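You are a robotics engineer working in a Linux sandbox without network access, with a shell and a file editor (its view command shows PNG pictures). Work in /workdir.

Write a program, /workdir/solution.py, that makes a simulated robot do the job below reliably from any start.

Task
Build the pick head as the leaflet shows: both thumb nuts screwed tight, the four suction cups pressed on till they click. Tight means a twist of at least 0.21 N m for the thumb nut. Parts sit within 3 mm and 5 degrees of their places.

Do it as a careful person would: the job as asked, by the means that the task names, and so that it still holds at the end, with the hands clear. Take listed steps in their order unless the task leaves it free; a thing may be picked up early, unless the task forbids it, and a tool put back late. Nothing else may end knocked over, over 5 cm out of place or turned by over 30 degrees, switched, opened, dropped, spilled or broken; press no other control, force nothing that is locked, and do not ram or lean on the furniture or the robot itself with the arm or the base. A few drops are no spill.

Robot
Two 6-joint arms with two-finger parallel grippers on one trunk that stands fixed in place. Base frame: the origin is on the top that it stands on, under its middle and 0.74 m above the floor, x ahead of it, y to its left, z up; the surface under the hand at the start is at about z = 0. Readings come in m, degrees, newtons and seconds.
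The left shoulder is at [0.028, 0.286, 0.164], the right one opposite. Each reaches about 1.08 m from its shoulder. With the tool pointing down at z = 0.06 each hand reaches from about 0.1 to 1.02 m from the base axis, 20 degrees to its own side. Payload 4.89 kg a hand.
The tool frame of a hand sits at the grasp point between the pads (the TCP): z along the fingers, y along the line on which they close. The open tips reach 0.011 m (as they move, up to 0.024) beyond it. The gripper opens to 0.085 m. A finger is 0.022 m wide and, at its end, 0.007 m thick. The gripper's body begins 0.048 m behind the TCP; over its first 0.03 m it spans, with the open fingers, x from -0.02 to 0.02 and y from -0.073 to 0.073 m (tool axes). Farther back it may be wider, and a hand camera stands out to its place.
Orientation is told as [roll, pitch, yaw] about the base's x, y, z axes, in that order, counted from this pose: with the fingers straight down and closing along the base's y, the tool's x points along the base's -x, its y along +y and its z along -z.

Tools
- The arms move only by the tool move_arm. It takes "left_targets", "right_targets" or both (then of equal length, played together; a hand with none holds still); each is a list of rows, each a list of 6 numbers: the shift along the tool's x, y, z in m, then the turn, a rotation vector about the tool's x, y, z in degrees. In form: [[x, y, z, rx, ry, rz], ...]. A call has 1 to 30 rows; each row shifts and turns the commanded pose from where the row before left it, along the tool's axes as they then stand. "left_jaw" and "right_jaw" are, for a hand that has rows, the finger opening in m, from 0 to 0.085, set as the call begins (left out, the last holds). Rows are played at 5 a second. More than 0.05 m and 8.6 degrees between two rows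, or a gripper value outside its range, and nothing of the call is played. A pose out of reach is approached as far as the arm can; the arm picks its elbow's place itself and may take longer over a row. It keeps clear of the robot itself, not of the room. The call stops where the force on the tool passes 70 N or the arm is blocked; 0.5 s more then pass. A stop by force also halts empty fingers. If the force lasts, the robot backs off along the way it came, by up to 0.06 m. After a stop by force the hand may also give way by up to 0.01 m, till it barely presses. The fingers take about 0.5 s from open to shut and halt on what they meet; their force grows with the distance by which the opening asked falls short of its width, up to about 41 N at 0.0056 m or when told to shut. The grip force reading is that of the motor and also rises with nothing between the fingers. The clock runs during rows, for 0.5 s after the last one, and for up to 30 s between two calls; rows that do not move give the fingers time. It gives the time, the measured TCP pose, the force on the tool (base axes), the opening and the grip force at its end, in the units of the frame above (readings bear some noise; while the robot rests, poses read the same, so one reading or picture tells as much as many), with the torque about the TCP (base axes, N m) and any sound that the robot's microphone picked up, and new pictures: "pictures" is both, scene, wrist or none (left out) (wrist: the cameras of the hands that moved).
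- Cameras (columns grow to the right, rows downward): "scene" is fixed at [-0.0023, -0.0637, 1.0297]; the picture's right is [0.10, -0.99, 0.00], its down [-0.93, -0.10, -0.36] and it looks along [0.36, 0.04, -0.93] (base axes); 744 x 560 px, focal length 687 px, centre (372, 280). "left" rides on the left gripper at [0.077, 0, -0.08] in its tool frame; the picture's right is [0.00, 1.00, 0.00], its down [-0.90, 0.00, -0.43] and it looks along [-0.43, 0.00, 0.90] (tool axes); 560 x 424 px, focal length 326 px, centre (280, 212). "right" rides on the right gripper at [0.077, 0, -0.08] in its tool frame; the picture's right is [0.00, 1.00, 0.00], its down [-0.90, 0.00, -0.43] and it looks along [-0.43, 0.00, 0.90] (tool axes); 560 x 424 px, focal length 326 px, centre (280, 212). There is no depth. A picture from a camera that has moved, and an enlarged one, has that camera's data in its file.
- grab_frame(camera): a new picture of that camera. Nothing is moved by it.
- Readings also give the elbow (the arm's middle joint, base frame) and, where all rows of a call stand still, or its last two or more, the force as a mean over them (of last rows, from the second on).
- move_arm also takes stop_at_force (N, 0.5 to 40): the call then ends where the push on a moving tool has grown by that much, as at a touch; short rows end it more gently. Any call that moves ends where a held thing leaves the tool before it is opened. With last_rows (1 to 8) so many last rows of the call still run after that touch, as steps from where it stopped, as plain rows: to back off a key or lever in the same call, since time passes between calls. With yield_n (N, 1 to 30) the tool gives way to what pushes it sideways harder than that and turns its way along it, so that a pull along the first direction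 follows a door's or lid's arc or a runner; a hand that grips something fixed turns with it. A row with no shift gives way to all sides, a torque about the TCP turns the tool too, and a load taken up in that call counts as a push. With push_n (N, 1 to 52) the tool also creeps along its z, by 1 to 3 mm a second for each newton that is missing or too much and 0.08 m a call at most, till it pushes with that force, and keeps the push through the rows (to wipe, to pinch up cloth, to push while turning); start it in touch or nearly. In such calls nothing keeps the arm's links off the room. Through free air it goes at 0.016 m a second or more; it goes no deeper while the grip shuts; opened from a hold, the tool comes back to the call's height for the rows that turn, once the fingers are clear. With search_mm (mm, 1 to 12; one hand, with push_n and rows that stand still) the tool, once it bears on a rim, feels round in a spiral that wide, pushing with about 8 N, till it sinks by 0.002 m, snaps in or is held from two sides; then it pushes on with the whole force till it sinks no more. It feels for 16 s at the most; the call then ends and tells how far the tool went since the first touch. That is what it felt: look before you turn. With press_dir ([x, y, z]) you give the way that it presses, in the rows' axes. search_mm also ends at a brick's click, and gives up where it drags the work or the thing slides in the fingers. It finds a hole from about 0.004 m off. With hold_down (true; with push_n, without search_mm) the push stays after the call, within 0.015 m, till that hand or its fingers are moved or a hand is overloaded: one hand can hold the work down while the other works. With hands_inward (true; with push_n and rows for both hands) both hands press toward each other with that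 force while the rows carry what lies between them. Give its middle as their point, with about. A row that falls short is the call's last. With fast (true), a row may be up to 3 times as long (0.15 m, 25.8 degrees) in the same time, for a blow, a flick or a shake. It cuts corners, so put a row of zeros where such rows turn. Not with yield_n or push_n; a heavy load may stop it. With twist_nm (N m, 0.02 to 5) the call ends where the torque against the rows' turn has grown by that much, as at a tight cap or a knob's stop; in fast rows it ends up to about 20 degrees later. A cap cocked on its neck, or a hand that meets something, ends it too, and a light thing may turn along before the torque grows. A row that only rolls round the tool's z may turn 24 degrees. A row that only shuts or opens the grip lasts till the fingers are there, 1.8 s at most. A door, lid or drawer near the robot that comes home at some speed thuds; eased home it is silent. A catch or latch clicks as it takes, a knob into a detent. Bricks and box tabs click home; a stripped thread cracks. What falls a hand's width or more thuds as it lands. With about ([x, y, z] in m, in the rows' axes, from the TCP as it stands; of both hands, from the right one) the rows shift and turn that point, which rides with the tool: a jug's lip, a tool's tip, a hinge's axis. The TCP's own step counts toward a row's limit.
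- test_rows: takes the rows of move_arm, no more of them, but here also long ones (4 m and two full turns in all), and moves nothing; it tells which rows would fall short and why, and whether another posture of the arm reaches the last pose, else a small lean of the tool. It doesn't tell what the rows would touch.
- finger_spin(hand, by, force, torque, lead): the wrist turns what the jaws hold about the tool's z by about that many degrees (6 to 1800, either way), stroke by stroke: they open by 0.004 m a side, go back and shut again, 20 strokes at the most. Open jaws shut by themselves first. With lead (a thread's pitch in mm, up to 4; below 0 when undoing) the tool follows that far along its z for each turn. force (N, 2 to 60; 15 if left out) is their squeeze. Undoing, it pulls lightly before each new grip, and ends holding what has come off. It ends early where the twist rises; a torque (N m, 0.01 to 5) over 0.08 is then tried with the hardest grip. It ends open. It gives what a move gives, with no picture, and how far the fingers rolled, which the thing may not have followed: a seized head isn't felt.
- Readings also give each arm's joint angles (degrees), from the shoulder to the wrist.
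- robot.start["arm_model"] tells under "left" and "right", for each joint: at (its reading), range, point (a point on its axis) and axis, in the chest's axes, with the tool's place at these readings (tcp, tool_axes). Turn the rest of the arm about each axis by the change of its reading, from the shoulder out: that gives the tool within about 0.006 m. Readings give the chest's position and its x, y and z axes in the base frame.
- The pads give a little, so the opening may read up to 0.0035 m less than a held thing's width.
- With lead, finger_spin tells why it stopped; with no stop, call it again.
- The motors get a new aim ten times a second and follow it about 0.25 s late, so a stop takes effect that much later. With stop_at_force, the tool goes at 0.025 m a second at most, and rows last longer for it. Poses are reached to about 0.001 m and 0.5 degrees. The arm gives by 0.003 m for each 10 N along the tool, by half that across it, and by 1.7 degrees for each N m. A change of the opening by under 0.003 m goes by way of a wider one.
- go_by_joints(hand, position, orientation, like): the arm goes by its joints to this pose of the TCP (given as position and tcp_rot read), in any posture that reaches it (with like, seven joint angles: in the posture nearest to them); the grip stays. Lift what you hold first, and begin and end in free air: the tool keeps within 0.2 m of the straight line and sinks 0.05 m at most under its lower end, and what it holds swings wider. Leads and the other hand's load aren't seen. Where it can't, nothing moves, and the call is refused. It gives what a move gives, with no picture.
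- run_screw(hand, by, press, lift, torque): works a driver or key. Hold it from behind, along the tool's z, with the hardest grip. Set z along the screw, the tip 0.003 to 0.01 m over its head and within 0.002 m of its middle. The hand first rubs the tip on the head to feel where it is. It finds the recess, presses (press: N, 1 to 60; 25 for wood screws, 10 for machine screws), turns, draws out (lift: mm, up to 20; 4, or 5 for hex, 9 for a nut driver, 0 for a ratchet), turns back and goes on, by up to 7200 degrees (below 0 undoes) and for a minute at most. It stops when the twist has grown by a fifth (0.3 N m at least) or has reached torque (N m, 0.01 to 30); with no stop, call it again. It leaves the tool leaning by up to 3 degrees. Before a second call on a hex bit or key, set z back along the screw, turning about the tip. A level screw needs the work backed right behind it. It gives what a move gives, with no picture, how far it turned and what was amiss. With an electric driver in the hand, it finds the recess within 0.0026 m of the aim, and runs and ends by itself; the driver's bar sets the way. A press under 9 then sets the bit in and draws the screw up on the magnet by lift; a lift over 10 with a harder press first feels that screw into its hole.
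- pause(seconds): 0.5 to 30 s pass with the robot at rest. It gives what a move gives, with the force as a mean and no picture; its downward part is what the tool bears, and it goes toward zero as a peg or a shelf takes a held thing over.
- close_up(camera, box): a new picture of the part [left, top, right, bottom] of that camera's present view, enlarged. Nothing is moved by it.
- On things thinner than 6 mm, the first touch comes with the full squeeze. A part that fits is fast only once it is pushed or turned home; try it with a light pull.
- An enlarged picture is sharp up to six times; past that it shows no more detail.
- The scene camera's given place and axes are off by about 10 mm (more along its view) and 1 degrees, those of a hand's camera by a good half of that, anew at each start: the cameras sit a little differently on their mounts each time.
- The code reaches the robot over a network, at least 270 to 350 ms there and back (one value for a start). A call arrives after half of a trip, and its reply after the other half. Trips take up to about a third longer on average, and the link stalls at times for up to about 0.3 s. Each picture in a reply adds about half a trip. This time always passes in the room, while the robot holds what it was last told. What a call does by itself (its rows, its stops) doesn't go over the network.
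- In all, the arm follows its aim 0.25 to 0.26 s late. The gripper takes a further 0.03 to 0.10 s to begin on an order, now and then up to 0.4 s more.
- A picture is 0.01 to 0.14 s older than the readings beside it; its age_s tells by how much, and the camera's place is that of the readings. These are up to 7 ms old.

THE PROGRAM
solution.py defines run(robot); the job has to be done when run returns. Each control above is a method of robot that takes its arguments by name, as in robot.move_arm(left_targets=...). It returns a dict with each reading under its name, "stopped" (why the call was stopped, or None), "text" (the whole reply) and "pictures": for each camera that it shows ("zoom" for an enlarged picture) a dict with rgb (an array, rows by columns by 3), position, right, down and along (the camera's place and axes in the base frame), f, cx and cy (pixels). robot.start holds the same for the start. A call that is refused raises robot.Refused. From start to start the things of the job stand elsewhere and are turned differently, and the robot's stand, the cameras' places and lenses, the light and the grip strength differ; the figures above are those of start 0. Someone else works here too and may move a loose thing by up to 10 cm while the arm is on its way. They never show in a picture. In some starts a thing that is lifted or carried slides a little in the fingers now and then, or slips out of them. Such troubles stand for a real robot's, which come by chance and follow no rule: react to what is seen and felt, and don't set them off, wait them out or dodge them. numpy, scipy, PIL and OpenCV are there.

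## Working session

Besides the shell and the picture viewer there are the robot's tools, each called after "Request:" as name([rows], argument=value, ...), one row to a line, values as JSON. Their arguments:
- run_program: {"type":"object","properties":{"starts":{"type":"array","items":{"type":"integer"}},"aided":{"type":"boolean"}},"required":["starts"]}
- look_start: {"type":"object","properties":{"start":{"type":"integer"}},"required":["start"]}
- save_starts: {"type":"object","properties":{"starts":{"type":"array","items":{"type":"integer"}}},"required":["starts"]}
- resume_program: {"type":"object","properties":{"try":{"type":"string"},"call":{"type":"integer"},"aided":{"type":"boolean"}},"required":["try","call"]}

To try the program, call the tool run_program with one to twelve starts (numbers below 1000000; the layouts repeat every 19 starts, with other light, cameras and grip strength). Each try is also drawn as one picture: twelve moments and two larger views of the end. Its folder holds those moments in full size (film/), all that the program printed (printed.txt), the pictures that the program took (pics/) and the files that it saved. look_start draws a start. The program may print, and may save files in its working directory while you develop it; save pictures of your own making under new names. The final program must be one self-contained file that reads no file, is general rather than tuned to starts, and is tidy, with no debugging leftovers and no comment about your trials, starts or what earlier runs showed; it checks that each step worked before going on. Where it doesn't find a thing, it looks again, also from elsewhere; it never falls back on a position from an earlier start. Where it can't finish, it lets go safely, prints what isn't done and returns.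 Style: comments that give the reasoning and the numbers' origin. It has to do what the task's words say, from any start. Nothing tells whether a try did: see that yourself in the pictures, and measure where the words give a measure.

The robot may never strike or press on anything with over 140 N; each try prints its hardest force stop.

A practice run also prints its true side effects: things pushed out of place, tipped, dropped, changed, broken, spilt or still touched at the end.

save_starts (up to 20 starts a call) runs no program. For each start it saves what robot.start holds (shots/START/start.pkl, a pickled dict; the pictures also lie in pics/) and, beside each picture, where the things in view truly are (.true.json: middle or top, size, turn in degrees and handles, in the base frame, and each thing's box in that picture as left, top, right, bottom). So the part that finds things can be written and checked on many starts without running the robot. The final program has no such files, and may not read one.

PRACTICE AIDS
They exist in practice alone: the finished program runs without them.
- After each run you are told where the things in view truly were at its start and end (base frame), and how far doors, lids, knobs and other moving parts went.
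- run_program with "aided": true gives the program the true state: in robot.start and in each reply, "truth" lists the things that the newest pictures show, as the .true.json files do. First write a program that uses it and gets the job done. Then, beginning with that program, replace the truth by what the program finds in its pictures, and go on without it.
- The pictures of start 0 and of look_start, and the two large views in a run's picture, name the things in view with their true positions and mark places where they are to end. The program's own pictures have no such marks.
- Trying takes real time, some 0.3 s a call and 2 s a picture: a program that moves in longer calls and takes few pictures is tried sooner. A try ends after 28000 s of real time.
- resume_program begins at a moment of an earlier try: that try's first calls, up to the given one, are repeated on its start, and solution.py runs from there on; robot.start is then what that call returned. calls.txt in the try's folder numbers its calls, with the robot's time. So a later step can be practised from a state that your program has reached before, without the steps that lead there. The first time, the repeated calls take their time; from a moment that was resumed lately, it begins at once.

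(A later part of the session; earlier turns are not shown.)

```bash
cd /workdir && cat src/50_bench.py src/60_hand.py
```

```text
# ------------------------------------------------------------------ the bench

class Ground:
    """A height map of whatever stands about besides the known things: leaflets, walls, others' work.

    It starts out full and is carved away: a point is free if some view saw bare bench behind it.
    """

    CELL, CORNER, SIZE = 0.004, np.array([-0.12, -1.0]), (230, 475)
    # The second last level lies just above the leaflets; the last one stands for walls.
    LEVELS = np.array([6, 12, 20, 30, 42, 56, 75, 100, 130, 165, 200, 240, 280, 9999]) * MM

    def __init__(self, shoulders):
        self.points = np.moveaxis(np.indices(self.SIZE), 0, -1) * self.CELL + self.CORNER
        x, y = np.moveaxis(self.points, -1, 0)
        self.height = np.where((x < 0.6) & (abs(y) < 0.5), *self.LEVELS[-2:])  # no wall comes nearer the robot
        # The robot hides its own feet, and nothing tall can stand where its shoulders swing.
        for radius, height in ((0.22, self.LEVELS[6]), (0.1, 0)):
            for shoulder in shoulders:
                self.height[np.hypot(x - shoulder[0], y - shoulder[1]) < radius] = height
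        self.height[np.hypot(x, y) < 0.075] = 0
        self.measure()

    def carve(self, views, known):
        for view in views:
            bare = cv2.morphologyEx(np.uint8(abs(view.tint()) < 0.15), cv2.MORPH_OPEN, np.ones((3, 3)))
            cover = view.cover(known, 0.002)  # a known thing hides only what is lower than itself
            floor = np.where(view.clear, np.where(np.isnan(cover), np.where(bare, 0, np.inf), cover), np.inf)
            for level in self.LEVELS[:-1]:
                cells = np.nonzero(self.height > level)
                points = np.c_[self.points[cells], np.full(len(cells[0]), level)]
                free = sample(floor, view.project(points), np.inf) <= level
                self.height[cells[0][free], cells[1][free]] = level
        self.erase(known)

    def erase(self, known):
        own = np.zeros(self.SIZE, np.uint8)
        for thing in known:
            for solid in thing.corners(0.005):
                cells = np.rint((solid[:, :2] - self.CORNER) / self.CELL).astype(np.int32)
                cv2.fillConvexPoly(own, cv2.convexHull(cells[:, ::-1].copy()), 1)
        self.height[own > 0] = 0
        self.measure()

    def measure(self):
        """For each level, how far aside the nearest cell lies that is higher."""
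        # Views from the front can't carve the air before a leaflet's face. The leaflets lean back by
        # 28 degrees and all else is low, so short of the walls a slope of 20 degrees bounds the heights.
        row = np.arange(self.SIZE[0])[:, None]
        behind = (row - np.maximum.accumulate(row * (self.height <= self.LEVELS[0]))) * self.CELL
        bound = np.maximum(behind / math.tan(math.radians(20)), self.LEVELS[6])
        height = np.where(self.height < self.LEVELS[-1], np.minimum(self.height, bound), self.height)
        cells = [cv2.distanceTransform(np.uint8(height <= level), cv2.DIST_L2, 5) for level in self.LEVELS[:-1]]
        self.aside = (np.clip(cells, 0.5, 100) - 0.5) * self.CELL

    def distance(self, points):
        i, j = np.clip(np.rint((points[:, :2] - self.CORNER) / self.CELL).astype(int), 0, np.subtract(self.SIZE, 1)).T
        above = np.maximum(points[:, 2] - self.LEVELS[1:, None], 0)
        return np.minimum(np.sqrt((self.aside[:, i, j] ** 2 + above ** 2).min(0)), points[:, 2])


class Bench:
    """All that is known about the workplace."""

    def __init__(self, shoulders):
        self.ground = Ground(shoulders)
        self.body = None
        self.fixtures = []  # rack, peg board and plate rest
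        self.loose = []  # the job's parts that lie about
        self.fitted = []  # the parts on the body, posed in its frame

    def assembly(self):
        if self.body is None:
            return []
        return [self.body, *(Thing(part.shape, self.body.pose @ part.pose) for part in self.fitted)]

    def things(self, but=None):
        return [thing for thing in self.assembly() + self.fixtures + self.loose if thing is not but]

    def free_seats(self, step):
        """The step's places that are still empty, as poses in the body's frame."""
        taken = [part.pose[0, 3] for part in self.fitted if part.shape is step.shape]
        return [frame(place=(x * MM, 0, step.home)) for x in step.places if x * MM not in taken]

    def record(self, part):
        """Notes a part that was just seen: as fitted if it sits in a free seat, else as loose."""
        for seat in self.free_seats(STEP_OF[part.shape]):
            off = self.body.local(part.pose[:3, 3]) - seat[:3, 3]
            # A little tighter than the task's 3 mm and 5 degrees; no part can sit too deep.
            if math.hypot(*off[:2]) < 0.0025 and -0.005 < off[2] < 0.002 and angle(part.axis, UP) < 4:
                self.fitted.append(Thing(part.shape, seat))
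                return
        if part.shape is not STEM or self.body.distance(part.middle) > 0:  # else it was a stud, which looks alike
            self.loose.append(part)

    def is_on_body(self, part):
        x, y, z = abs(self.body.local(part.middle))
        return x < 0.115 and y < 0.025 and z > BODY.deck - 0.01

    def missing(self, shapes):
        """Those kinds of which not all parts are accounted for."""
        known = [part.shape for part in self.loose + self.fitted]
        return [shape for shape in shapes if known.count(shape) < len(STEP_OF[shape].places)]

    def floors(self, shape, place):
        """The heights at which an upright part may stand near there: on the bench, or on or sunk in a tray."""
        heights = {0.0}
        for tray in [self.body, *self.fixtures]:
            if tray.distance(np.r_[place[:2], tray.shape.deck / 2]) < 0.02:
                heights |= {tray.shape.deck, max(tray.shape.deck - shape.shoulder, 0)}
        return sorted(heights)

    def gap(self, spheres, but=None):
        """The least gap between (each of a stack of) sets of spheres and all that is on the bench; exact if small."""
        centres, radii = spheres[..., :3].reshape(-1, 3), spheres[..., 3].ravel()
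        gaps = self.ground.distance(centres) - radii
        low = np.flatnonzero(centres[:, 2] - radii < 0.115)  # no known thing is over 0.09 m high
        x, y, reach = centres[low, 0], centres[low, 1], radii[low] + 0.02
        for thing in self.things(but):
            middle = thing.middle
            near = low[np.maximum(abs(x - middle[0]), abs(y - middle[1])) < reach + thing.shape.radius]
            if len(near):
                gaps[near] = np.minimum(gaps[near], thing.distance(centres[near]) - radii[near])
        return gaps.reshape(spheres.shape[:-1]).min(-1)
# -------------------------------------------------------------------- moving

# Raised high, with the shoulder swung back so that the other hand can reach in under it.
PARKED = np.radians([35, -5, 22, 60, 90, 0])
SELF_GAP = 0.035  # the arm's controller balks at some postures with less room than this
ROW_SHIFT, ROW_TURN = 0.045, math.radians(7.8)  # a little under the limits for one row
STILL = 2  # rows of rest before a picture, which may be 0.14 s old
TOUCH = 6  # newtons: ten times the force reading's noise


def straight(start, goal, stride=ROW_SHIFT):
    step = difference(goal, start)
    count = math.ceil(max(np.linalg.norm(step[:3]) / stride, np.linalg.norm(step[3:]) / ROW_TURN, 1))
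    return [nudged(start, step * (i + 1) / count) for i in range(count)]


def travel_time(a, b):
    return (abs(a - b) * [3, 2.5, 2, 1.5, 1.5, 1.5]).max(-1)


class Hand:
    """One arm with its gripper and camera. While it works, the other one is parked."""

    def __init__(self, name, robot, readings, bench):
        self.name, self.robot, self.readings, self.bench = name, robot, readings, bench
        self.linkage = Linkage(name, robot.start)
        self.parked_spheres = self.linkage.all_spheres(PARKED, WIDE_OPEN)
        self.other = None
        self.mount, self.bench_tint = CAMERA, 0.0
        self.aim, self.aim_age = self.pose, 1
        self.load = None  # the held part, posed in the tool frame
        self.clicked = False
        self.mishaps = []  # postures from which something went wrong

    def reading(self, name):
        return self.readings[f"{self.name}_{name}"]

    @property
    def pose(self):
        return frame(tool_axes(*self.reading("tcp_rot")), self.reading("position"))

    @property
    def joints(self):
        return np.radians(np.delete(self.reading("joint angles"), 2))

    @property
    def opening(self):
        return self.reading("opening")

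    @property
    def is_parked(self):
        return abs(self.joints - PARKED).max() < 0.05

    @property
    def held(self):
        return Thing(self.load.shape, self.pose @ self.load.pose)

    def grips(self, shape):
        """Whether the opening suits that part; the pads give by up to 3.5 mm."""
        return -0.0045 < self.opening - STEP_OF[shape].width < 0.002

    def spheres(self):
        return self.linkage.all_spheres(self.joints, round(self.opening, 3))

    def heed(self, reply, aim=None):
        """Takes in a reply. Rows count from the commanded pose, which can't be read; as each move
        ends about 0.5 mm off at random, it is estimated by a running mean."""
        self.readings.update(reply)
        self.clicked |= bool(re.search("heard:.*(snap|click)", reply["text"]))
        self.aim_age = 0 if aim is None else self.aim_age + 1
        if aim is None:
            self.aim = self.pose
        else:
            self.aim = nudged(aim, difference(self.pose, aim) / min(self.aim_age, 3))
        return reply

    def play(self, poses, jaw=None, rest=0, **options):
        """Runs through the poses and stays for some rows; the reply's "stopped" tells if it didn't."""
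        steps = [np.linalg.inv(before) @ after for before, after in itertools.pairwise([self.aim, *poses])]
        rows = [np.r_[step[:3, 3], np.degrees(rotvec(step[:3, :3]))].tolist() for step in steps] + [[0] * 6] * rest
        if jaw is not None:
            options[f"{self.name}_jaw"] = float(jaw)
        for i in range(0, len(rows), 30):
            reply = self.robot.move_arm(**{f"{self.name}_targets": rows[i:i + 30]}, **options)
            if "out of reach" in reply["text"]:
                self.heed(reply)
                self.mishaps.append(self.joints)
                raise OutOfReach(f"the {self.name} arm fell short")
            if reply["stopped"] or "push_n" in options:
                return self.heed(reply)
        return self.heed(reply, poses[-1] if len(poses) else self.aim)

    def move(self, goal, jaw=None, rest=0):
        """In a straight line, through what should be free air."""
        self.run_through(straight(self.aim, goal), jaw, rest)

    def run_through(self, poses, jaw=None, rest=0):
        if stopped := self.play(poses, jaw, rest)["stopped"]:
            raise Setback(f"the {self.name} arm stopped: {stopped}")

    def rise(self, height, rest=0):
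        self.move(shifted(self.aim, height * UP), rest=rest)

    def feel(self, goal, force=TOUCH):
        """Creeps toward the goal; tells whether it touched something on the way."""
        return bool(self.play(straight(self.aim, goal, 0.004), stop_at_force=force)["stopped"])

    def press(self, force, **options):
        """Presses straight down, however the tool leans."""
        self.play([], rest=3, push_n=force, press_dir=(-self.aim[2, :3]).tolist(), **options)

    def set_jaw(self, jaw):
        self.play([], jaw, rest=1)

    def gaps(self, q, jaw):
        """For a stack of postures: the room to the robot itself, and to all else."""
        root, fore, wrist = self.linkage.spheres(q)
        tool = hand_spheres(round(jaw, 3))
        if self.load is not None:
            tool = np.vstack([tool, carry_spheres(self.load.pose, self.load.shape.spheres)])
        moving = np.concatenate([fore, wrist, carry_spheres(self.linkage.forward(q), tool)], -2)
        to_other = sphere_gap(np.concatenate([root, moving], -2), self.other.parked_spheres)
        return np.minimum(self.linkage.own_gap(q, round(jaw, 3)), to_other), self.bench.gap(moving)

    def rows_between(self, a, b):
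        """Postures on the straight way through joint space, each within one row of the last."""
        count = 1
        while True:
            q = np.linspace(a, b, count + 1)
            poses = self.linkage.forward(q)
            shift = np.linalg.norm(np.diff(poses[:, :3, 3], axis=0), axis=1).max()
            twist = Rotation.from_matrix(poses[1:, :3, :3] @ np.swapaxes(poses[:-1, :3, :3], 1, 2)).magnitude().max()
            excess = max(shift / ROW_SHIFT, twist / ROW_TURN, abs(q[1] - q[0]).max() / 0.3)
            if excess <= 1:
                return q[1:]
            count = math.ceil(count * excess)

    def route(self, goal, jaw):
        """A clear way to the goal posture, or None. Low ways come first: what slips out falls less far."""
        ends = np.array([self.joints, goal])
        own_room, end_room = self.gaps(ends, jaw)
        own_room = min(SELF_GAP, own_room.min() - 0.003)
        poses = self.linkage.forward(ends)
        in_front = frame(FINGERS_DOWN, (0.36, -0.15 * self.linkage.side, 0))
        for detour, height in itertools.product((False, True), (0, 0.1, 0.14, 0.2, 0.27, 0.34, 0.42)):
            stops = np.array([poses[0], *[in_front] * detour, poses[1]])
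            stops[:, 2, 3] = np.maximum(stops[:, 2, 3], height)
            q, able = self.linkage.inverse(stops)
            if detour:
                q[1, 5] = ends[:, 5].mean()
            if able.all():
                corners = [ends[0], *q, ends[1]]
                legs = [self.rows_between(a, b) for a, b in itertools.pairwise(corners) if abs(a - b).max() > 1e-4]
                path = np.vstack(legs or [ends[1]])
                own_gap, gap = self.gaps(path, jaw)
                # 15 mm of room are wanted, but near an end that has less, only a steady gain on the way aside.
                away = np.linalg.norm(self.linkage.forward(path)[:, None, :2, 3] - poses[:, :2, 3], axis=-1)
                room = np.minimum(0.015, (end_room - 0.002 + 0.1 * away).min(1))
                if own_gap.min() >= own_room and (gap >= room).all():
                    return path
        return None

    def follow(self, path, jaw=None, rest=0):
        self.run_through(self.linkage.forward(path), jaw, rest)

    def travel(self, goal, jaw=None, rest=0):
        self.other.park()
        q, able = self.linkage.inverse(goal)
        path = self.route(q, max(self.opening, jaw or 0)) if able else None
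        if path is None:
            raise OutOfReach(f"there is no clear way for the {self.name} arm")
        self.follow(path, jaw, rest)

    def park(self):
        if not self.is_parked:
            path = self.route(PARKED, self.opening)
            if path is None:
                raise OutOfReach(f"there is no clear way to park the {self.name} arm")
            self.follow(path)

    def effort(self, q):
        """Roughly the seconds that it takes to get to each posture, parking the other arm included."""
        return travel_time(q, self.joints) + 5 * (not self.other.is_parked)

    def wariness(self, q):
        """An added cost for postures like those from which something went wrong."""
        return sum(15 * np.exp(-(abs(q - bad).max(-1) / 0.4) ** 2) for bad in self.mishaps)

    def picture(self, picture):
        return View(self, self.pose, cv2.GaussianBlur(picture["rgb"], (0, 0), 0.7), picture["f"],
                    np.array([picture["cx"], picture["cy"]]) - 0.5,
                    np.vstack([self.spheres(), self.other.spheres(), MAST]))

    def look(self):
        reply = self.robot.grab_frame(camera=self.name)
        view = self.picture(reply["pictures"][self.name])
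        # The bench's blue fills most of a view; its tint differs from camera to camera.
        blues = blueness(view.rgb)[view.clear]
        blues = blues[(blues > 0.15) & (blues < 0.75)]
        if len(blues) > 0.25 * view.clear.size:
            self.bench_tint = float(np.median(blues))
        return view

    def zoom(self, view, point, radius):
        """An enlargement of the present view round a point. Past six times it would gain nothing."""
        size = np.array(view.rgb.shape[1::-1])
        half = size / 2 * np.clip(2 * radius / view.grain(point) / size[1], 1 / 6, 1)
        middle = np.clip(view.project(point), half, size - half)
        box_ = np.rint(np.r_[middle - half, middle + half]).astype(int).tolist()
        return self.picture(self.robot.close_up(camera=self.name, box=box_)["pictures"]["zoom"])

    def measure_load(self, view):
        """Corrects how the held part sits in the fingers, where it may have slid.

        One camera judges distance poorly, so a bolder guess has to fit clearly better: the part has
        kept its place, or slid the way its weight pulls, or shifted and turned anyhow between the pads.
        """
        held, tool, shape = self.held, self.pose, self.load.shape
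        zoom = [replace(self.zoom(view, held.middle, shape.radius + 0.012), robot=np.empty((0, 4)))]
        half, tip = STEP_OF[shape].width / 2 + 0.0063, tip_reach(STEP_OF[shape].width)
        fingers = [Thing(FINGER, tool @ frame(place=(0, y, tip))) for y in (-half, half)]
        level = unit(np.cross(tool[:3, 1], UP))
        axes = np.c_[level, tool[:3, 1], np.cross(level, tool[:3, 1])]
        tilted = [posed(shape, held.middle, turn(axes[:, 1], tilt) @ held.pose[:3, :3])
                  for tilt in span(24, math.degrees(min(0.07, 0.0025 / shape.radius)))]
        finder = Finder(zoom, held.middle, shape.radius + 0.012, fingers)
        kept = likeness(fit(held, zoom, spread(0.00015, 0.3), fingers, (0.5, 0.25)), zoom, fingers), held
        slid = finder.among([held], shifts((0, 0, 0.012), axes), spread((0.00015, 0.0003, 0.003), 0.3, axes))
        turned = finder.among(tilted, shifts((0.01, 0, 0.012), axes), spread((0.002, 0.0003, 0.003), (0.3, 4, 0.3), axes))
        options = [kept, *((like - doubt, seen) for (like, seen), doubt in ((slid, 0.08), (turned, 0.16)) if like > FAINT)]
        self.load.pose = np.linalg.inv(tool) @ max(options, key=first)[1].pose


def look_at(hands, target, distance, slant=25, unlike=()):
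    """Takes a view of the target from about that distance and slant, with one of the hands.

    It picks the handiest place with a free line of sight, turned away from the views in `unlike`.
    """
    options = []
    choices = grid((1, 1.3, 1.7), {slant, 0, 25, 45}, range(0, 360, 15))
    axes = np.array([tool_axes(0, 25.5 - s, yaw) for _, s, yaw in choices])
    eyes = target - distance * choices[:, :1] * (axes @ CAMERA[:3, 2])
    poses = np.array([frame(a, eye - a @ CAMERA[:3, 3]) for a, eye in zip(axes, eyes)])
    drawback = 20 * (choices[:, 0] - 1) + 0.2 * abs(choices[:, 1] - slant)
    for view in unlike:
        apart = Rotation.from_matrix(axes @ view.tool[:3, :3].T).magnitude()
        drawback += 20 * np.maximum(0, 1 - apart / math.radians(90))
    for hand in hands:
        q, able = hand.linkage.inverse(poses)
        cost = drawback + hand.effort(q) + hand.wariness(q)
        options += [(cost[i], hand, q[i], eyes[i]) for i in np.flatnonzero(able)]
    for _, hand, q, eye in sorted(options, key=first):
        sight = chain(target + 0.03 * unit(eye - target), eye, 0.0, 24)
        robot = np.vstack([*hand.linkage.spheres(q), hand.other.parked_spheres, MAST])
        own_gap, gap = hand.gaps(q[None], WIDE_OPEN)
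        if own_gap[0] < SELF_GAP or gap[0] < 0.02 or sphere_gap(sight, robot) < 0.01:
            continue
        try:
            hand.travel(hand.linkage.forward(q), None if hand.load else WIDE_OPEN, STILL)
        except OutOfReach:
            continue
        return hand.look()
    raise OutOfReach("there is no place to look from")
```

```bash
cd /workdir && cat src/70_survey.py src/80_plan.py
```

```text
# ------------------------------------------------------------------ the survey

FAR, NEAR = 0.42, 0.21  # viewing distances: with the fingers above the leaflets, and for exact work
KINDS = ((BUSH, NUT), (CUP,), (STEM,))  # the small parts by colour: brass, blue, steel
SMALL = sum(KINDS, ())
TRAYS = (RACK, BOARD, BODY)  # parts may lie on these


def signs(view, shapes, known):
    """How much each pixel suggests one of these parts (0 to 1), or NaN where it can't tell."""
    trays = [thing for thing in known if thing.shape in TRAYS]
    parts = [thing for thing in known if thing.shape in SMALL]
    body = [thing for thing in known if thing.shape is BODY]  # its fittings and studs have the parts' colours
    heights = view.cover(body, 0.003)
    hidden = (~view.clear | ~np.isnan(view.cover(parts, 0.003)) | (heights > BODY.deck + MM)
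              | (heights > 0) & np.isnan(view.cover(body, 0, decks=True)))
    logs = np.log(view.rgb + np.float32(4))
    if CUP in shapes:
        sign = view.tint() > 0.3
    elif STEM not in shapes:
        sign = logs[..., 1] - logs[..., 2] > 0.35  # brass: green well above blue
    else:
        # A stem mirrors its surroundings. On the bench it is a little greyer than that and slim ...
        width = round(0.013 / (view.eye[2] / view.focal)) * 2 + 1
        sign = (-view.tint() / 0.25).clip(0, 1)
        bulk = cv2.morphologyEx(np.uint8(sign > 0.5), cv2.MORPH_OPEN, disc(width))
        sign[(cv2.dilate(bulk, disc(9)) > 0) | ~np.isnan(view.cover(known, 0.003))] = np.nan
        # ... and on top of a larger thing it is darker or lighter than that.
        for tray in trays:
            top = ~np.isnan(view.cover([tray], -0.003, decks=True)) & ~hidden
            if top.any():
                sign[top] = (abs(logs[top, 1] - np.median(logs[top, 1])) / 0.7).clip(0, 0.6)
    return np.where(hidden, np.float32(np.nan), sign)


def hunches(views, shapes, known, area):
    """How strongly the views agree on signs of such a part, and where; the likeliest first."""
    cell = 0.003
    places = np.stack(np.meshgrid(np.arange(*area[:2], cell), np.arange(*area[2:], cell),
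                                  np.array([8, 18, 28, 40, 52, 64]) * MM), -1).astype(np.float32)
    votes, count = np.zeros((2, *places.shape[:-1]), np.float32)
    for view in views:
        sign = sample(signs(view, shapes, known), view.project(places), np.nan)
        votes += np.nan_to_num(sign)
        count += ~np.isnan(sign)
    votes = ndimage.gaussian_filter(votes / (count + 0.5) * (count > 1), (1.2, 1.2, 0))
    for thing in known:
        if thing.shape in TRAYS:
            votes[thing.distance(places - 0.005 * UP) < -0.001] = 0
    peaks = (votes == ndimage.maximum_filter(votes, (7, 7, 11))) & (votes > (0.3 if STEM in shapes else 0.45))
    return sorted(zip(votes[peaks], places[peaks].astype(float)), key=first, reverse=True)


def best_views(views, point, count):
    """The sharpest few views of a point, from different directions."""
    chosen = []
    for view in sorted((view for view in views if view.shows(point)), key=lambda view: math.dist(view.eye, point)):
        if all(angle(view.eye - point, other.eye - point) > 10 for other in chosen):
            chosen.append(view)
    return chosen[:count]


class Lookout:
    """Finds things with the hand cameras and keeps the bench's record true."""

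    def __init__(self, hands, bench):
        self.hands, self.bench = hands, bench

    def survey(self):
        bench, matches = self.bench, []
        bench.body = self.find_body()
        self.calibrate(FAR, matches)
        views = [match.view for match in matches]
        bench.ground.carve(views, bench.things())
        views += self.sweep(self.area(), views)
        self.calibrate(NEAR, matches)
        for shape in (RACK, BOARD):
            tray = find_flat(shape, views, self.area())
            if confirm(tray, best_views(views, tray.middle, 5), bench.things()):
                bench.fixtures.append(tray)
        self.spot_plate(views, self.area())
        bench.fixtures += [Thing(REST, shifted(plate.pose, -REST.height * UP))
                           for plate in bench.loose if plate.pose[2, 3] > REST.height / 2]
        bench.ground.carve(views, bench.things())
        self.spot_parts(views, self.area())

    def area(self):
        """Where the job's things may be: in front of the robot, on both sides of the body."""
        y = self.bench.body.middle[1]
        return 0.0, 0.6, y - 0.47, y + 0.47

    def sight_body(self, view, x, y, reach):
        """The body as this one view shows it, which may come from an uncalibrated camera; or None."""
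        body = find_flat(BODY, [view], (x - reach, x + reach, y - reach, y + reach))
        body = fit(body, [view], spread(0.01, (1, 1, 5)))
        if body.pose[1, 0] < 0:
            body.pose = body.pose @ frame(turn(UP, 180))
        return body if likeness(body, [view]) > SURE else None

    def find_body(self):
        for x, y in itertools.product((0.3, 0.4, 0.2), (-0.1, -0.35, 0.15, 0.4)):
            with contextlib.suppress(Setback):
                if seen := self.sight_body(look_at(self.hands, np.array([x, y, 0]), FAR, slant=0), x, y, 0.35):
                    heading = unit(seen.pose[:3, 0] * [1, 1, 0])
                    return Thing(BODY, frame(np.c_[heading, np.cross(UP, heading), UP], seen.middle * [1, 1, 0]))
        raise GiveUp("the body is nowhere to be seen")

    def calibrate(self, distance, matches):
        """Learns where each camera sits on its hand from two more views of the body; adds to the matches.

        Turning the hand tells a shifted camera from a shifted body; near and far views together
        tell a shifted camera from a turned one.
        """
        body = self.bench.body
        for hand in sorted(self.hands, key=lambda hand: hand.is_parked):
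            wanted, tried = len(matches) + 2, []
            for _ in range(5):
                with contextlib.suppress(Setback):
                    tried.append(view := look_at([hand], body.middle, distance, unlike=tried))
                    if seen := self.sight_body(view, *body.middle[:2], 0.15):
                        matches.append(Match(view, seen, view.marks(seen, [seen]), 2))
                if len(matches) == wanted:
                    break
            else:
                raise GiveUp(f"the {hand.name} camera can't be calibrated")
        for _ in range(2):
            solve(body, matches, body.pose, STANDING, self.hands)
            matches[:] = [Match(match.view, body, match.view.marks(body, [body]), 2) for match in matches]

    def sweep(self, area, views=(), slant=0):
        """Yields new views until each spot in the area has been seen twice, or can't be seen."""
        x, y = np.meshgrid(np.arange(*area[:2], 0.02), np.arange(*area[2:], 0.02))
        spots, views = np.dstack([x, y, 0 * x]), list(views)
        wanted = np.full(x.shape, 2.0)
        for foot, radius in [(hand.linkage.base, 0.1) for hand in self.hands] + [((0, 0), 0.08)]:
            wanted[np.hypot(x - foot[0], y - foot[1]) < radius] = 0
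        for view in views:
            wanted -= view.shows(spots) & (view.grain(spots) < 1.5 * MM)
        while (ndimage.uniform_filter(wanted.clip(0, 1), 3) > 0.6).any():
            at = min(self.hands, key=lambda hand: hand.is_parked).pose[:3, 3]
            urge = (ndimage.gaussian_filter(wanted.clip(0), 4, mode="constant") * (wanted > 0)
                    / (0.2 + np.hypot(x - at[0], y - at[1]) ** 2))
            target = spots[np.unravel_index(urge.argmax(), x.shape)]
            wanted -= np.linalg.norm(spots - target, axis=-1) < 0.05
            tried = [view for view in views if math.dist(view.eye[:2], target[:2]) < 0.08]
            with contextlib.suppress(OutOfReach):
                views.append(look_at(self.hands, target, FAR, slant, tried))
                wanted -= views[-1].shows(spots) & (views[-1].grain(spots) < 1.5 * MM)
                self.bench.ground.carve(views[-1:], self.bench.things())
                yield views[-1]

    def spot_plate(self, views, area):
        """Finds the plate if it is missing: on its rest, on the bench, or, if it fell, askew on something."""
        bench, options = self.bench, []
        for floor in (REST.height, 0, RACK.deck, STEP_OF[PLATE].home, 0.072) if bench.missing([PLATE]) else ():
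            plate = find_flat(PLATE, views, area, floor)
            near = best_views(views, plate.middle, 5)
            options.append(likeliest([fit(plate, near, tie, bench.things()) for tie in (STANDING, spread(0.01, 5))],
                                     near, bench.things()))
            if options[-1][0] > 0.8:
                break
        like, plate = max(options, key=first, default=(0, None))
        if like > SURE:
            bench.record(plate)

    def spot_parts(self, views, area):
        """Finds the missing small parts: first those that stand upright, then the odd ones from close by."""
        bench, doubts = self.bench, []

        def wanted(place, shapes):
            explained = any(part.distance(place) < 0.008 for part in bench.loose)
            return [] if explained else bench.missing(shapes)

        for shapes in filter(bench.missing, KINDS):
            for vote, place in hunches(views, shapes, bench.things(), area)[:14]:
                if not wanted(place, shapes):
                    continue
                finder = Finder(best_views(views, place, 4), place, 0.07, bench.things())
                like, part = max((finder.among([Thing(shape, frame(place=np.r_[place[:2], floor]))],
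                                               shifts((0.012, 0.012, 0)), STANDING)
                                  for shape in bench.missing(shapes) for floor in bench.floors(shape, place)), key=first)
                if like > SURE:
                    bench.record(part)
                else:
                    doubts.append((vote + like, place, shapes))
        doubts.sort(key=first, reverse=True)
        for shapes in KINDS:
            for place in [place for _, place, kind in doubts if kind is shapes][:5]:
                if wanted(place, shapes):
                    with contextlib.suppress(OutOfReach):
                        self.examine(place, bench.missing(shapes))
        bench.ground.carve(views, bench.things())

    def examine(self, place, shapes, likely=()):
        """Looks closely, from two sides, for one of these parts there: in a likely pose, or lying anyhow."""
        views, zooms, known = [], [], self.bench.things()
        for _ in range(2):
            views.append(look_at(self.hands, place, NEAR, slant=30, unlike=views))
            zooms.append(views[-1].hand.zoom(views[-1], place, max(0.06, shapes[0].radius)))
        # A part rests on the bench or, near another thing, anywhere up to that thing's top.
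        top = max([0, *(thing.corners()[..., 2].max() for thing in known if thing.distance(place) < 0.02)])
        spots = [np.r_[place[:2], z] for z in np.arange(0, top + 0.006, 0.012) if -0.06 < z - place[2] < 0.015]
        finder = Finder(zooms, place, 0.07, known)
        options = [finder.anyhow(shape, spots) for shape in shapes if shape in SMALL]
        for part in likely:
            like, seen = likeliest([fit(part, zooms, spread(0.002, 2), known)], zooms, known)
            options.append((like + SURE - FAINT, seen))
        like, part = max(options, key=first)
        if like > SURE:
            self.bench.record(part)
        self.bench.ground.carve(views, self.bench.things())

    def review(self, place):
        """After a setback: looks round that place, forgets the parts that are gone and finds missing ones."""
        bench, views = self.bench, []
        place = np.r_[place[:2], 0.02]
        area = (place[0] - 0.2, place[0] + 0.2, place[1] - 0.2, place[1] + 0.2)
        for _ in range(3):
            with contextlib.suppress(OutOfReach):
                views.append(look_at(self.hands, place, 0.3, unlike=views))
        if bench.body.distance(place) < 0.1 and not self.track_body(views):
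            self.refind_body()
        bench.loose = [part for part in bench.loose
                       if part.distance(place) > 0.05 or confirm(part, views, bench.things(but=part))]
        if views:
            self.spot_plate(views, area)
            self.spot_parts(views, area)

    def search_all(self, slant):
        views = list(self.sweep(self.area(), slant=slant))
        self.spot_plate(views, self.area())
        self.spot_parts(views, self.area())

    def track_body(self, views, others=()):
        """The body isn't fastened, so its pose is refreshed whenever it is in sight; tells if it was."""
        return confirm(self.bench.body, views, [*self.bench.things(), *others])

    def refind_body(self):
        """Finds the body after it was moved, keeping which of its ends is which."""
        bench, views = self.bench, []
        hands = [hand for hand in self.hands if hand.load] or self.hands
        for _ in range(2):
            views.append(look_at(hands, bench.body.middle, 0.36, unlike=views))
        x, y, _ = bench.body.middle
        seen = find_flat(BODY, views, (x - 0.25, x + 0.25, y - 0.25, y + 0.25))
        if not confirm(seen, views, [seen, *(hand.held for hand in hands if hand.load)]):
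            raise Setback("the body isn't to be seen")
        bench.body.pose = seen.pose @ frame(turn(UP, 180 * (seen.pose[:3, 0] @ bench.body.pose[:3, 0] < 0)))




# ------------------------------------------------------------- choosing grips
# Flaws and efforts are weighed against each other as seconds of detour that it is worth to avoid them.

HOVER = 0.065  # the hand looks and travels this far above a grip: clear of a standing stem
MOST_LEAN, LEAN_FLAW = 62, 0.15  # degrees from the vertical, and the flaw for each
MARGINS = ((0.0, 12), (0.0015, 4), (0.004, 0))  # room to spare round the fingers, and its flaw


@dataclass
class Stance:
    """A tool pose that a hand can come down to from above."""
    hand: Hand
    pose: np.ndarray
    jaw: float
    flaw: float
    cost: float  # the flaw and the effort

    @property
    def hover(self):
        return shifted(self.pose, HOVER * UP)


@functools.cache
def grips(step):
    """The ways to hold a part between the pads: their flaws, and the tool's poses in the part's frame."""
    tip, half = tip_reach(step.width), step.width / 2
    band = np.linspace(*step.band, 25)[:, None] * UP
    # Where the part is wider than the band, as at the stem's collar, the pads must keep off it.
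    wider = np.reshape([(x * math.sqrt(radius ** 2 - half ** 2), 0, z) for *_, radius, bottom, top in step.shape.solids
                        if radius > half + MM for z in (bottom, top) for x in span(1, 0.25)], (-1, 3))

    def on_pad(grip, points, margin):
        x, _, z = carry(np.linalg.inv(grip), points).T
        return (abs(x) < PAD_HALF_WIDTH + margin) & (z < tip + margin)

    flaws, poses = [], []
    for tilt, depth, aside in grid(range(-165, 181, 15), (10, 7, 4, 2), (0, -4, 4, -7, 7)):
        axes = turn(Y, tilt) @ FINGERS_DOWN
        grip = frame(axes, band.mean(0) - axes @ (aside * MM, 0, tip - depth * MM))
        if not on_pad(grip, wider, 0.0015).any():
            flaws.append(15 * (1 - on_pad(grip, band, -MM).mean()) + abs(aside) + 0.5 * (10 - depth))
            poses.append(grip)
    return np.array(flaws), np.array(poses)


def spun(shape, poses):
    """All poses in which the part looks as it does in these. For a lying one, some have a level y axis."""
    spins = np.array([frame(turn(UP, yaw)) for yaw in range(0, 360, 180 if shape is PLATE else 15)])
    level = []
    for pose in poses:
        x, y, _ = axis = pose[:3, 2]
        if shape is not PLATE and angle(axis, UP) > 3:
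            pose = frame(turn(UP, math.degrees(math.atan2(y, x))) @ turn(Y, angle(axis, UP)), pose[:3, 3])
        level.append(pose @ spins)
    return np.vstack(level)


def lean_flaw(poses):
    lean = np.degrees(np.arccos(np.clip(-poses[..., 2, 2], -1, 1)))
    return np.where(lean < MOST_LEAN, LEAN_FLAW * lean, np.inf)


def rate(hand, poses, width, but):
    """For each tool pose: its flaw (infinite if the hand can't come down to it), the opening, and the posture."""
    bench, linkage = hand.bench, hand.linkage
    q, able = linkage.inverse(np.array([poses, shifted(poses, HOVER * UP)]))
    flaw, jaw = np.full((2, len(poses)), np.inf)
    todo = np.flatnonzero(able.all(0) & np.isfinite(lean_flaw(poses)))
    for margin, margin_flaw in MARGINS:
        # The second height is for things that overhang the fingertips.
        for height in (0, 0.015):
            spheres = carry_spheres(shifted(poses[todo], height * UP), grip_spheres(width, margin))
            todo = todo[bench.gap(spheres, but) > 0.0012]
        flaw[todo], jaw[todo] = margin_flaw, jaw_for(width, margin)
    todo = np.flatnonzero(np.isfinite(flaw))
    if len(todo):
        own_gap, hover_gap = hand.gaps(q[1, todo], WIDE_OPEN)
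        own_gap = np.minimum(own_gap, linkage.own_gap(q[0, todo], width))
        arm_gap = bench.gap(np.concatenate(linkage.spheres(q[0, todo])[1:], -2))
        flaw[todo] += np.where((own_gap > 0.005) & (hover_gap > 0) & (arm_gap > 0.008),
                               500 * np.maximum(SELF_GAP + 0.005 - own_gap, 0), np.inf)
    return flaw + lean_flaw(poses) + hand.wariness(q[0]), jaw, q[1]


def plan_pick(hands, part, targets):
    """The best stance for picking the part up with a grip that also serves to put it at a target; or None."""
    step = STEP_OF[part.shape]
    sources, goals = spun(part.shape, [part.pose]), spun(part.shape, targets)
    grip_flaws, poses = grips(step)
    bounds = grip_flaws + sum(lean_flaw(ends[:, None] @ poses).min(0) for ends in (sources, goals))
    best = None
    for i in np.argsort(bounds):
        if bounds[i] + 3 >= (best.flaw if best else np.inf):
            break
        for hand in hands:
            pick_flaw, jaw, pick_q = rate(hand, sources @ poses[i], step.width, part)
            pick_cost = grip_flaws[i] + pick_flaw + hand.effort(pick_q)
            if pick_cost.min() < (best.cost if best else np.inf):
                place_flaw, _, place_q = rate(hand, goals @ poses[i], step.width, part)
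                flaw = grip_flaws[i] + pick_flaw[:, None] + place_flaw
                cost = pick_cost[:, None] + place_flaw + travel_time(pick_q[:, None], place_q)
                at = np.unravel_index(cost.argmin(), cost.shape)
                if cost[at] < (best.cost if best else np.inf):
                    best = Stance(hand, sources[at[0]] @ poses[i], jaw[at[0]], flaw[at], cost[at])
    return best


def plan_place(hand, targets):
    """The best stance for putting the held part at one of the targets; or None."""
    if not targets:
        return None
    shape = hand.load.shape
    poses = spun(shape, targets) @ np.linalg.inv(hand.load.pose)
    flaw, jaw, q = rate(hand, poses, STEP_OF[shape].width, None)
    cost = flaw + hand.effort(q)
    i = cost.argmin()
    return Stance(hand, poses[i], jaw[i], flaw[i], cost[i]) if np.isfinite(cost[i]) else None


def resting_places(bench, shape, near):
    """Poses in which to set a part down on free bench for a better grip: upright ones, then lying ones."""
    spots = grid(np.arange(0.16, 0.5, 0.02), span(0.36, 0.02), [0.0])
    spots = spots[np.argsort(np.linalg.norm(spots - near, axis=1) + abs(spots[:, 1]))]
    room = bench.gap(np.c_[spots + shape.radius * UP + 0.03 * UP, np.zeros(len(spots))][:, None])
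    chosen = []
    for spot in spots[room > shape.radius + 0.029]:
        if all(math.dist(spot, other) > 0.09 for other in chosen):
            chosen.append(spot)
    upright = [frame(turn(UP, yaw), spot) for spot in chosen[:4] for yaw in ((0, 90) if shape is PLATE else (0,))]
    lying = [posed(shape, spot + shape.girth * UP, turn(UP, yaw) @ turn(Y, 90)).pose
             for spot in chosen[:2] for yaw in range(0, 360, 45)]
    return [poses for poses, stable in ((upright, shape is not STEM), (lying, shape is not PLATE)) if poses and stable]
```

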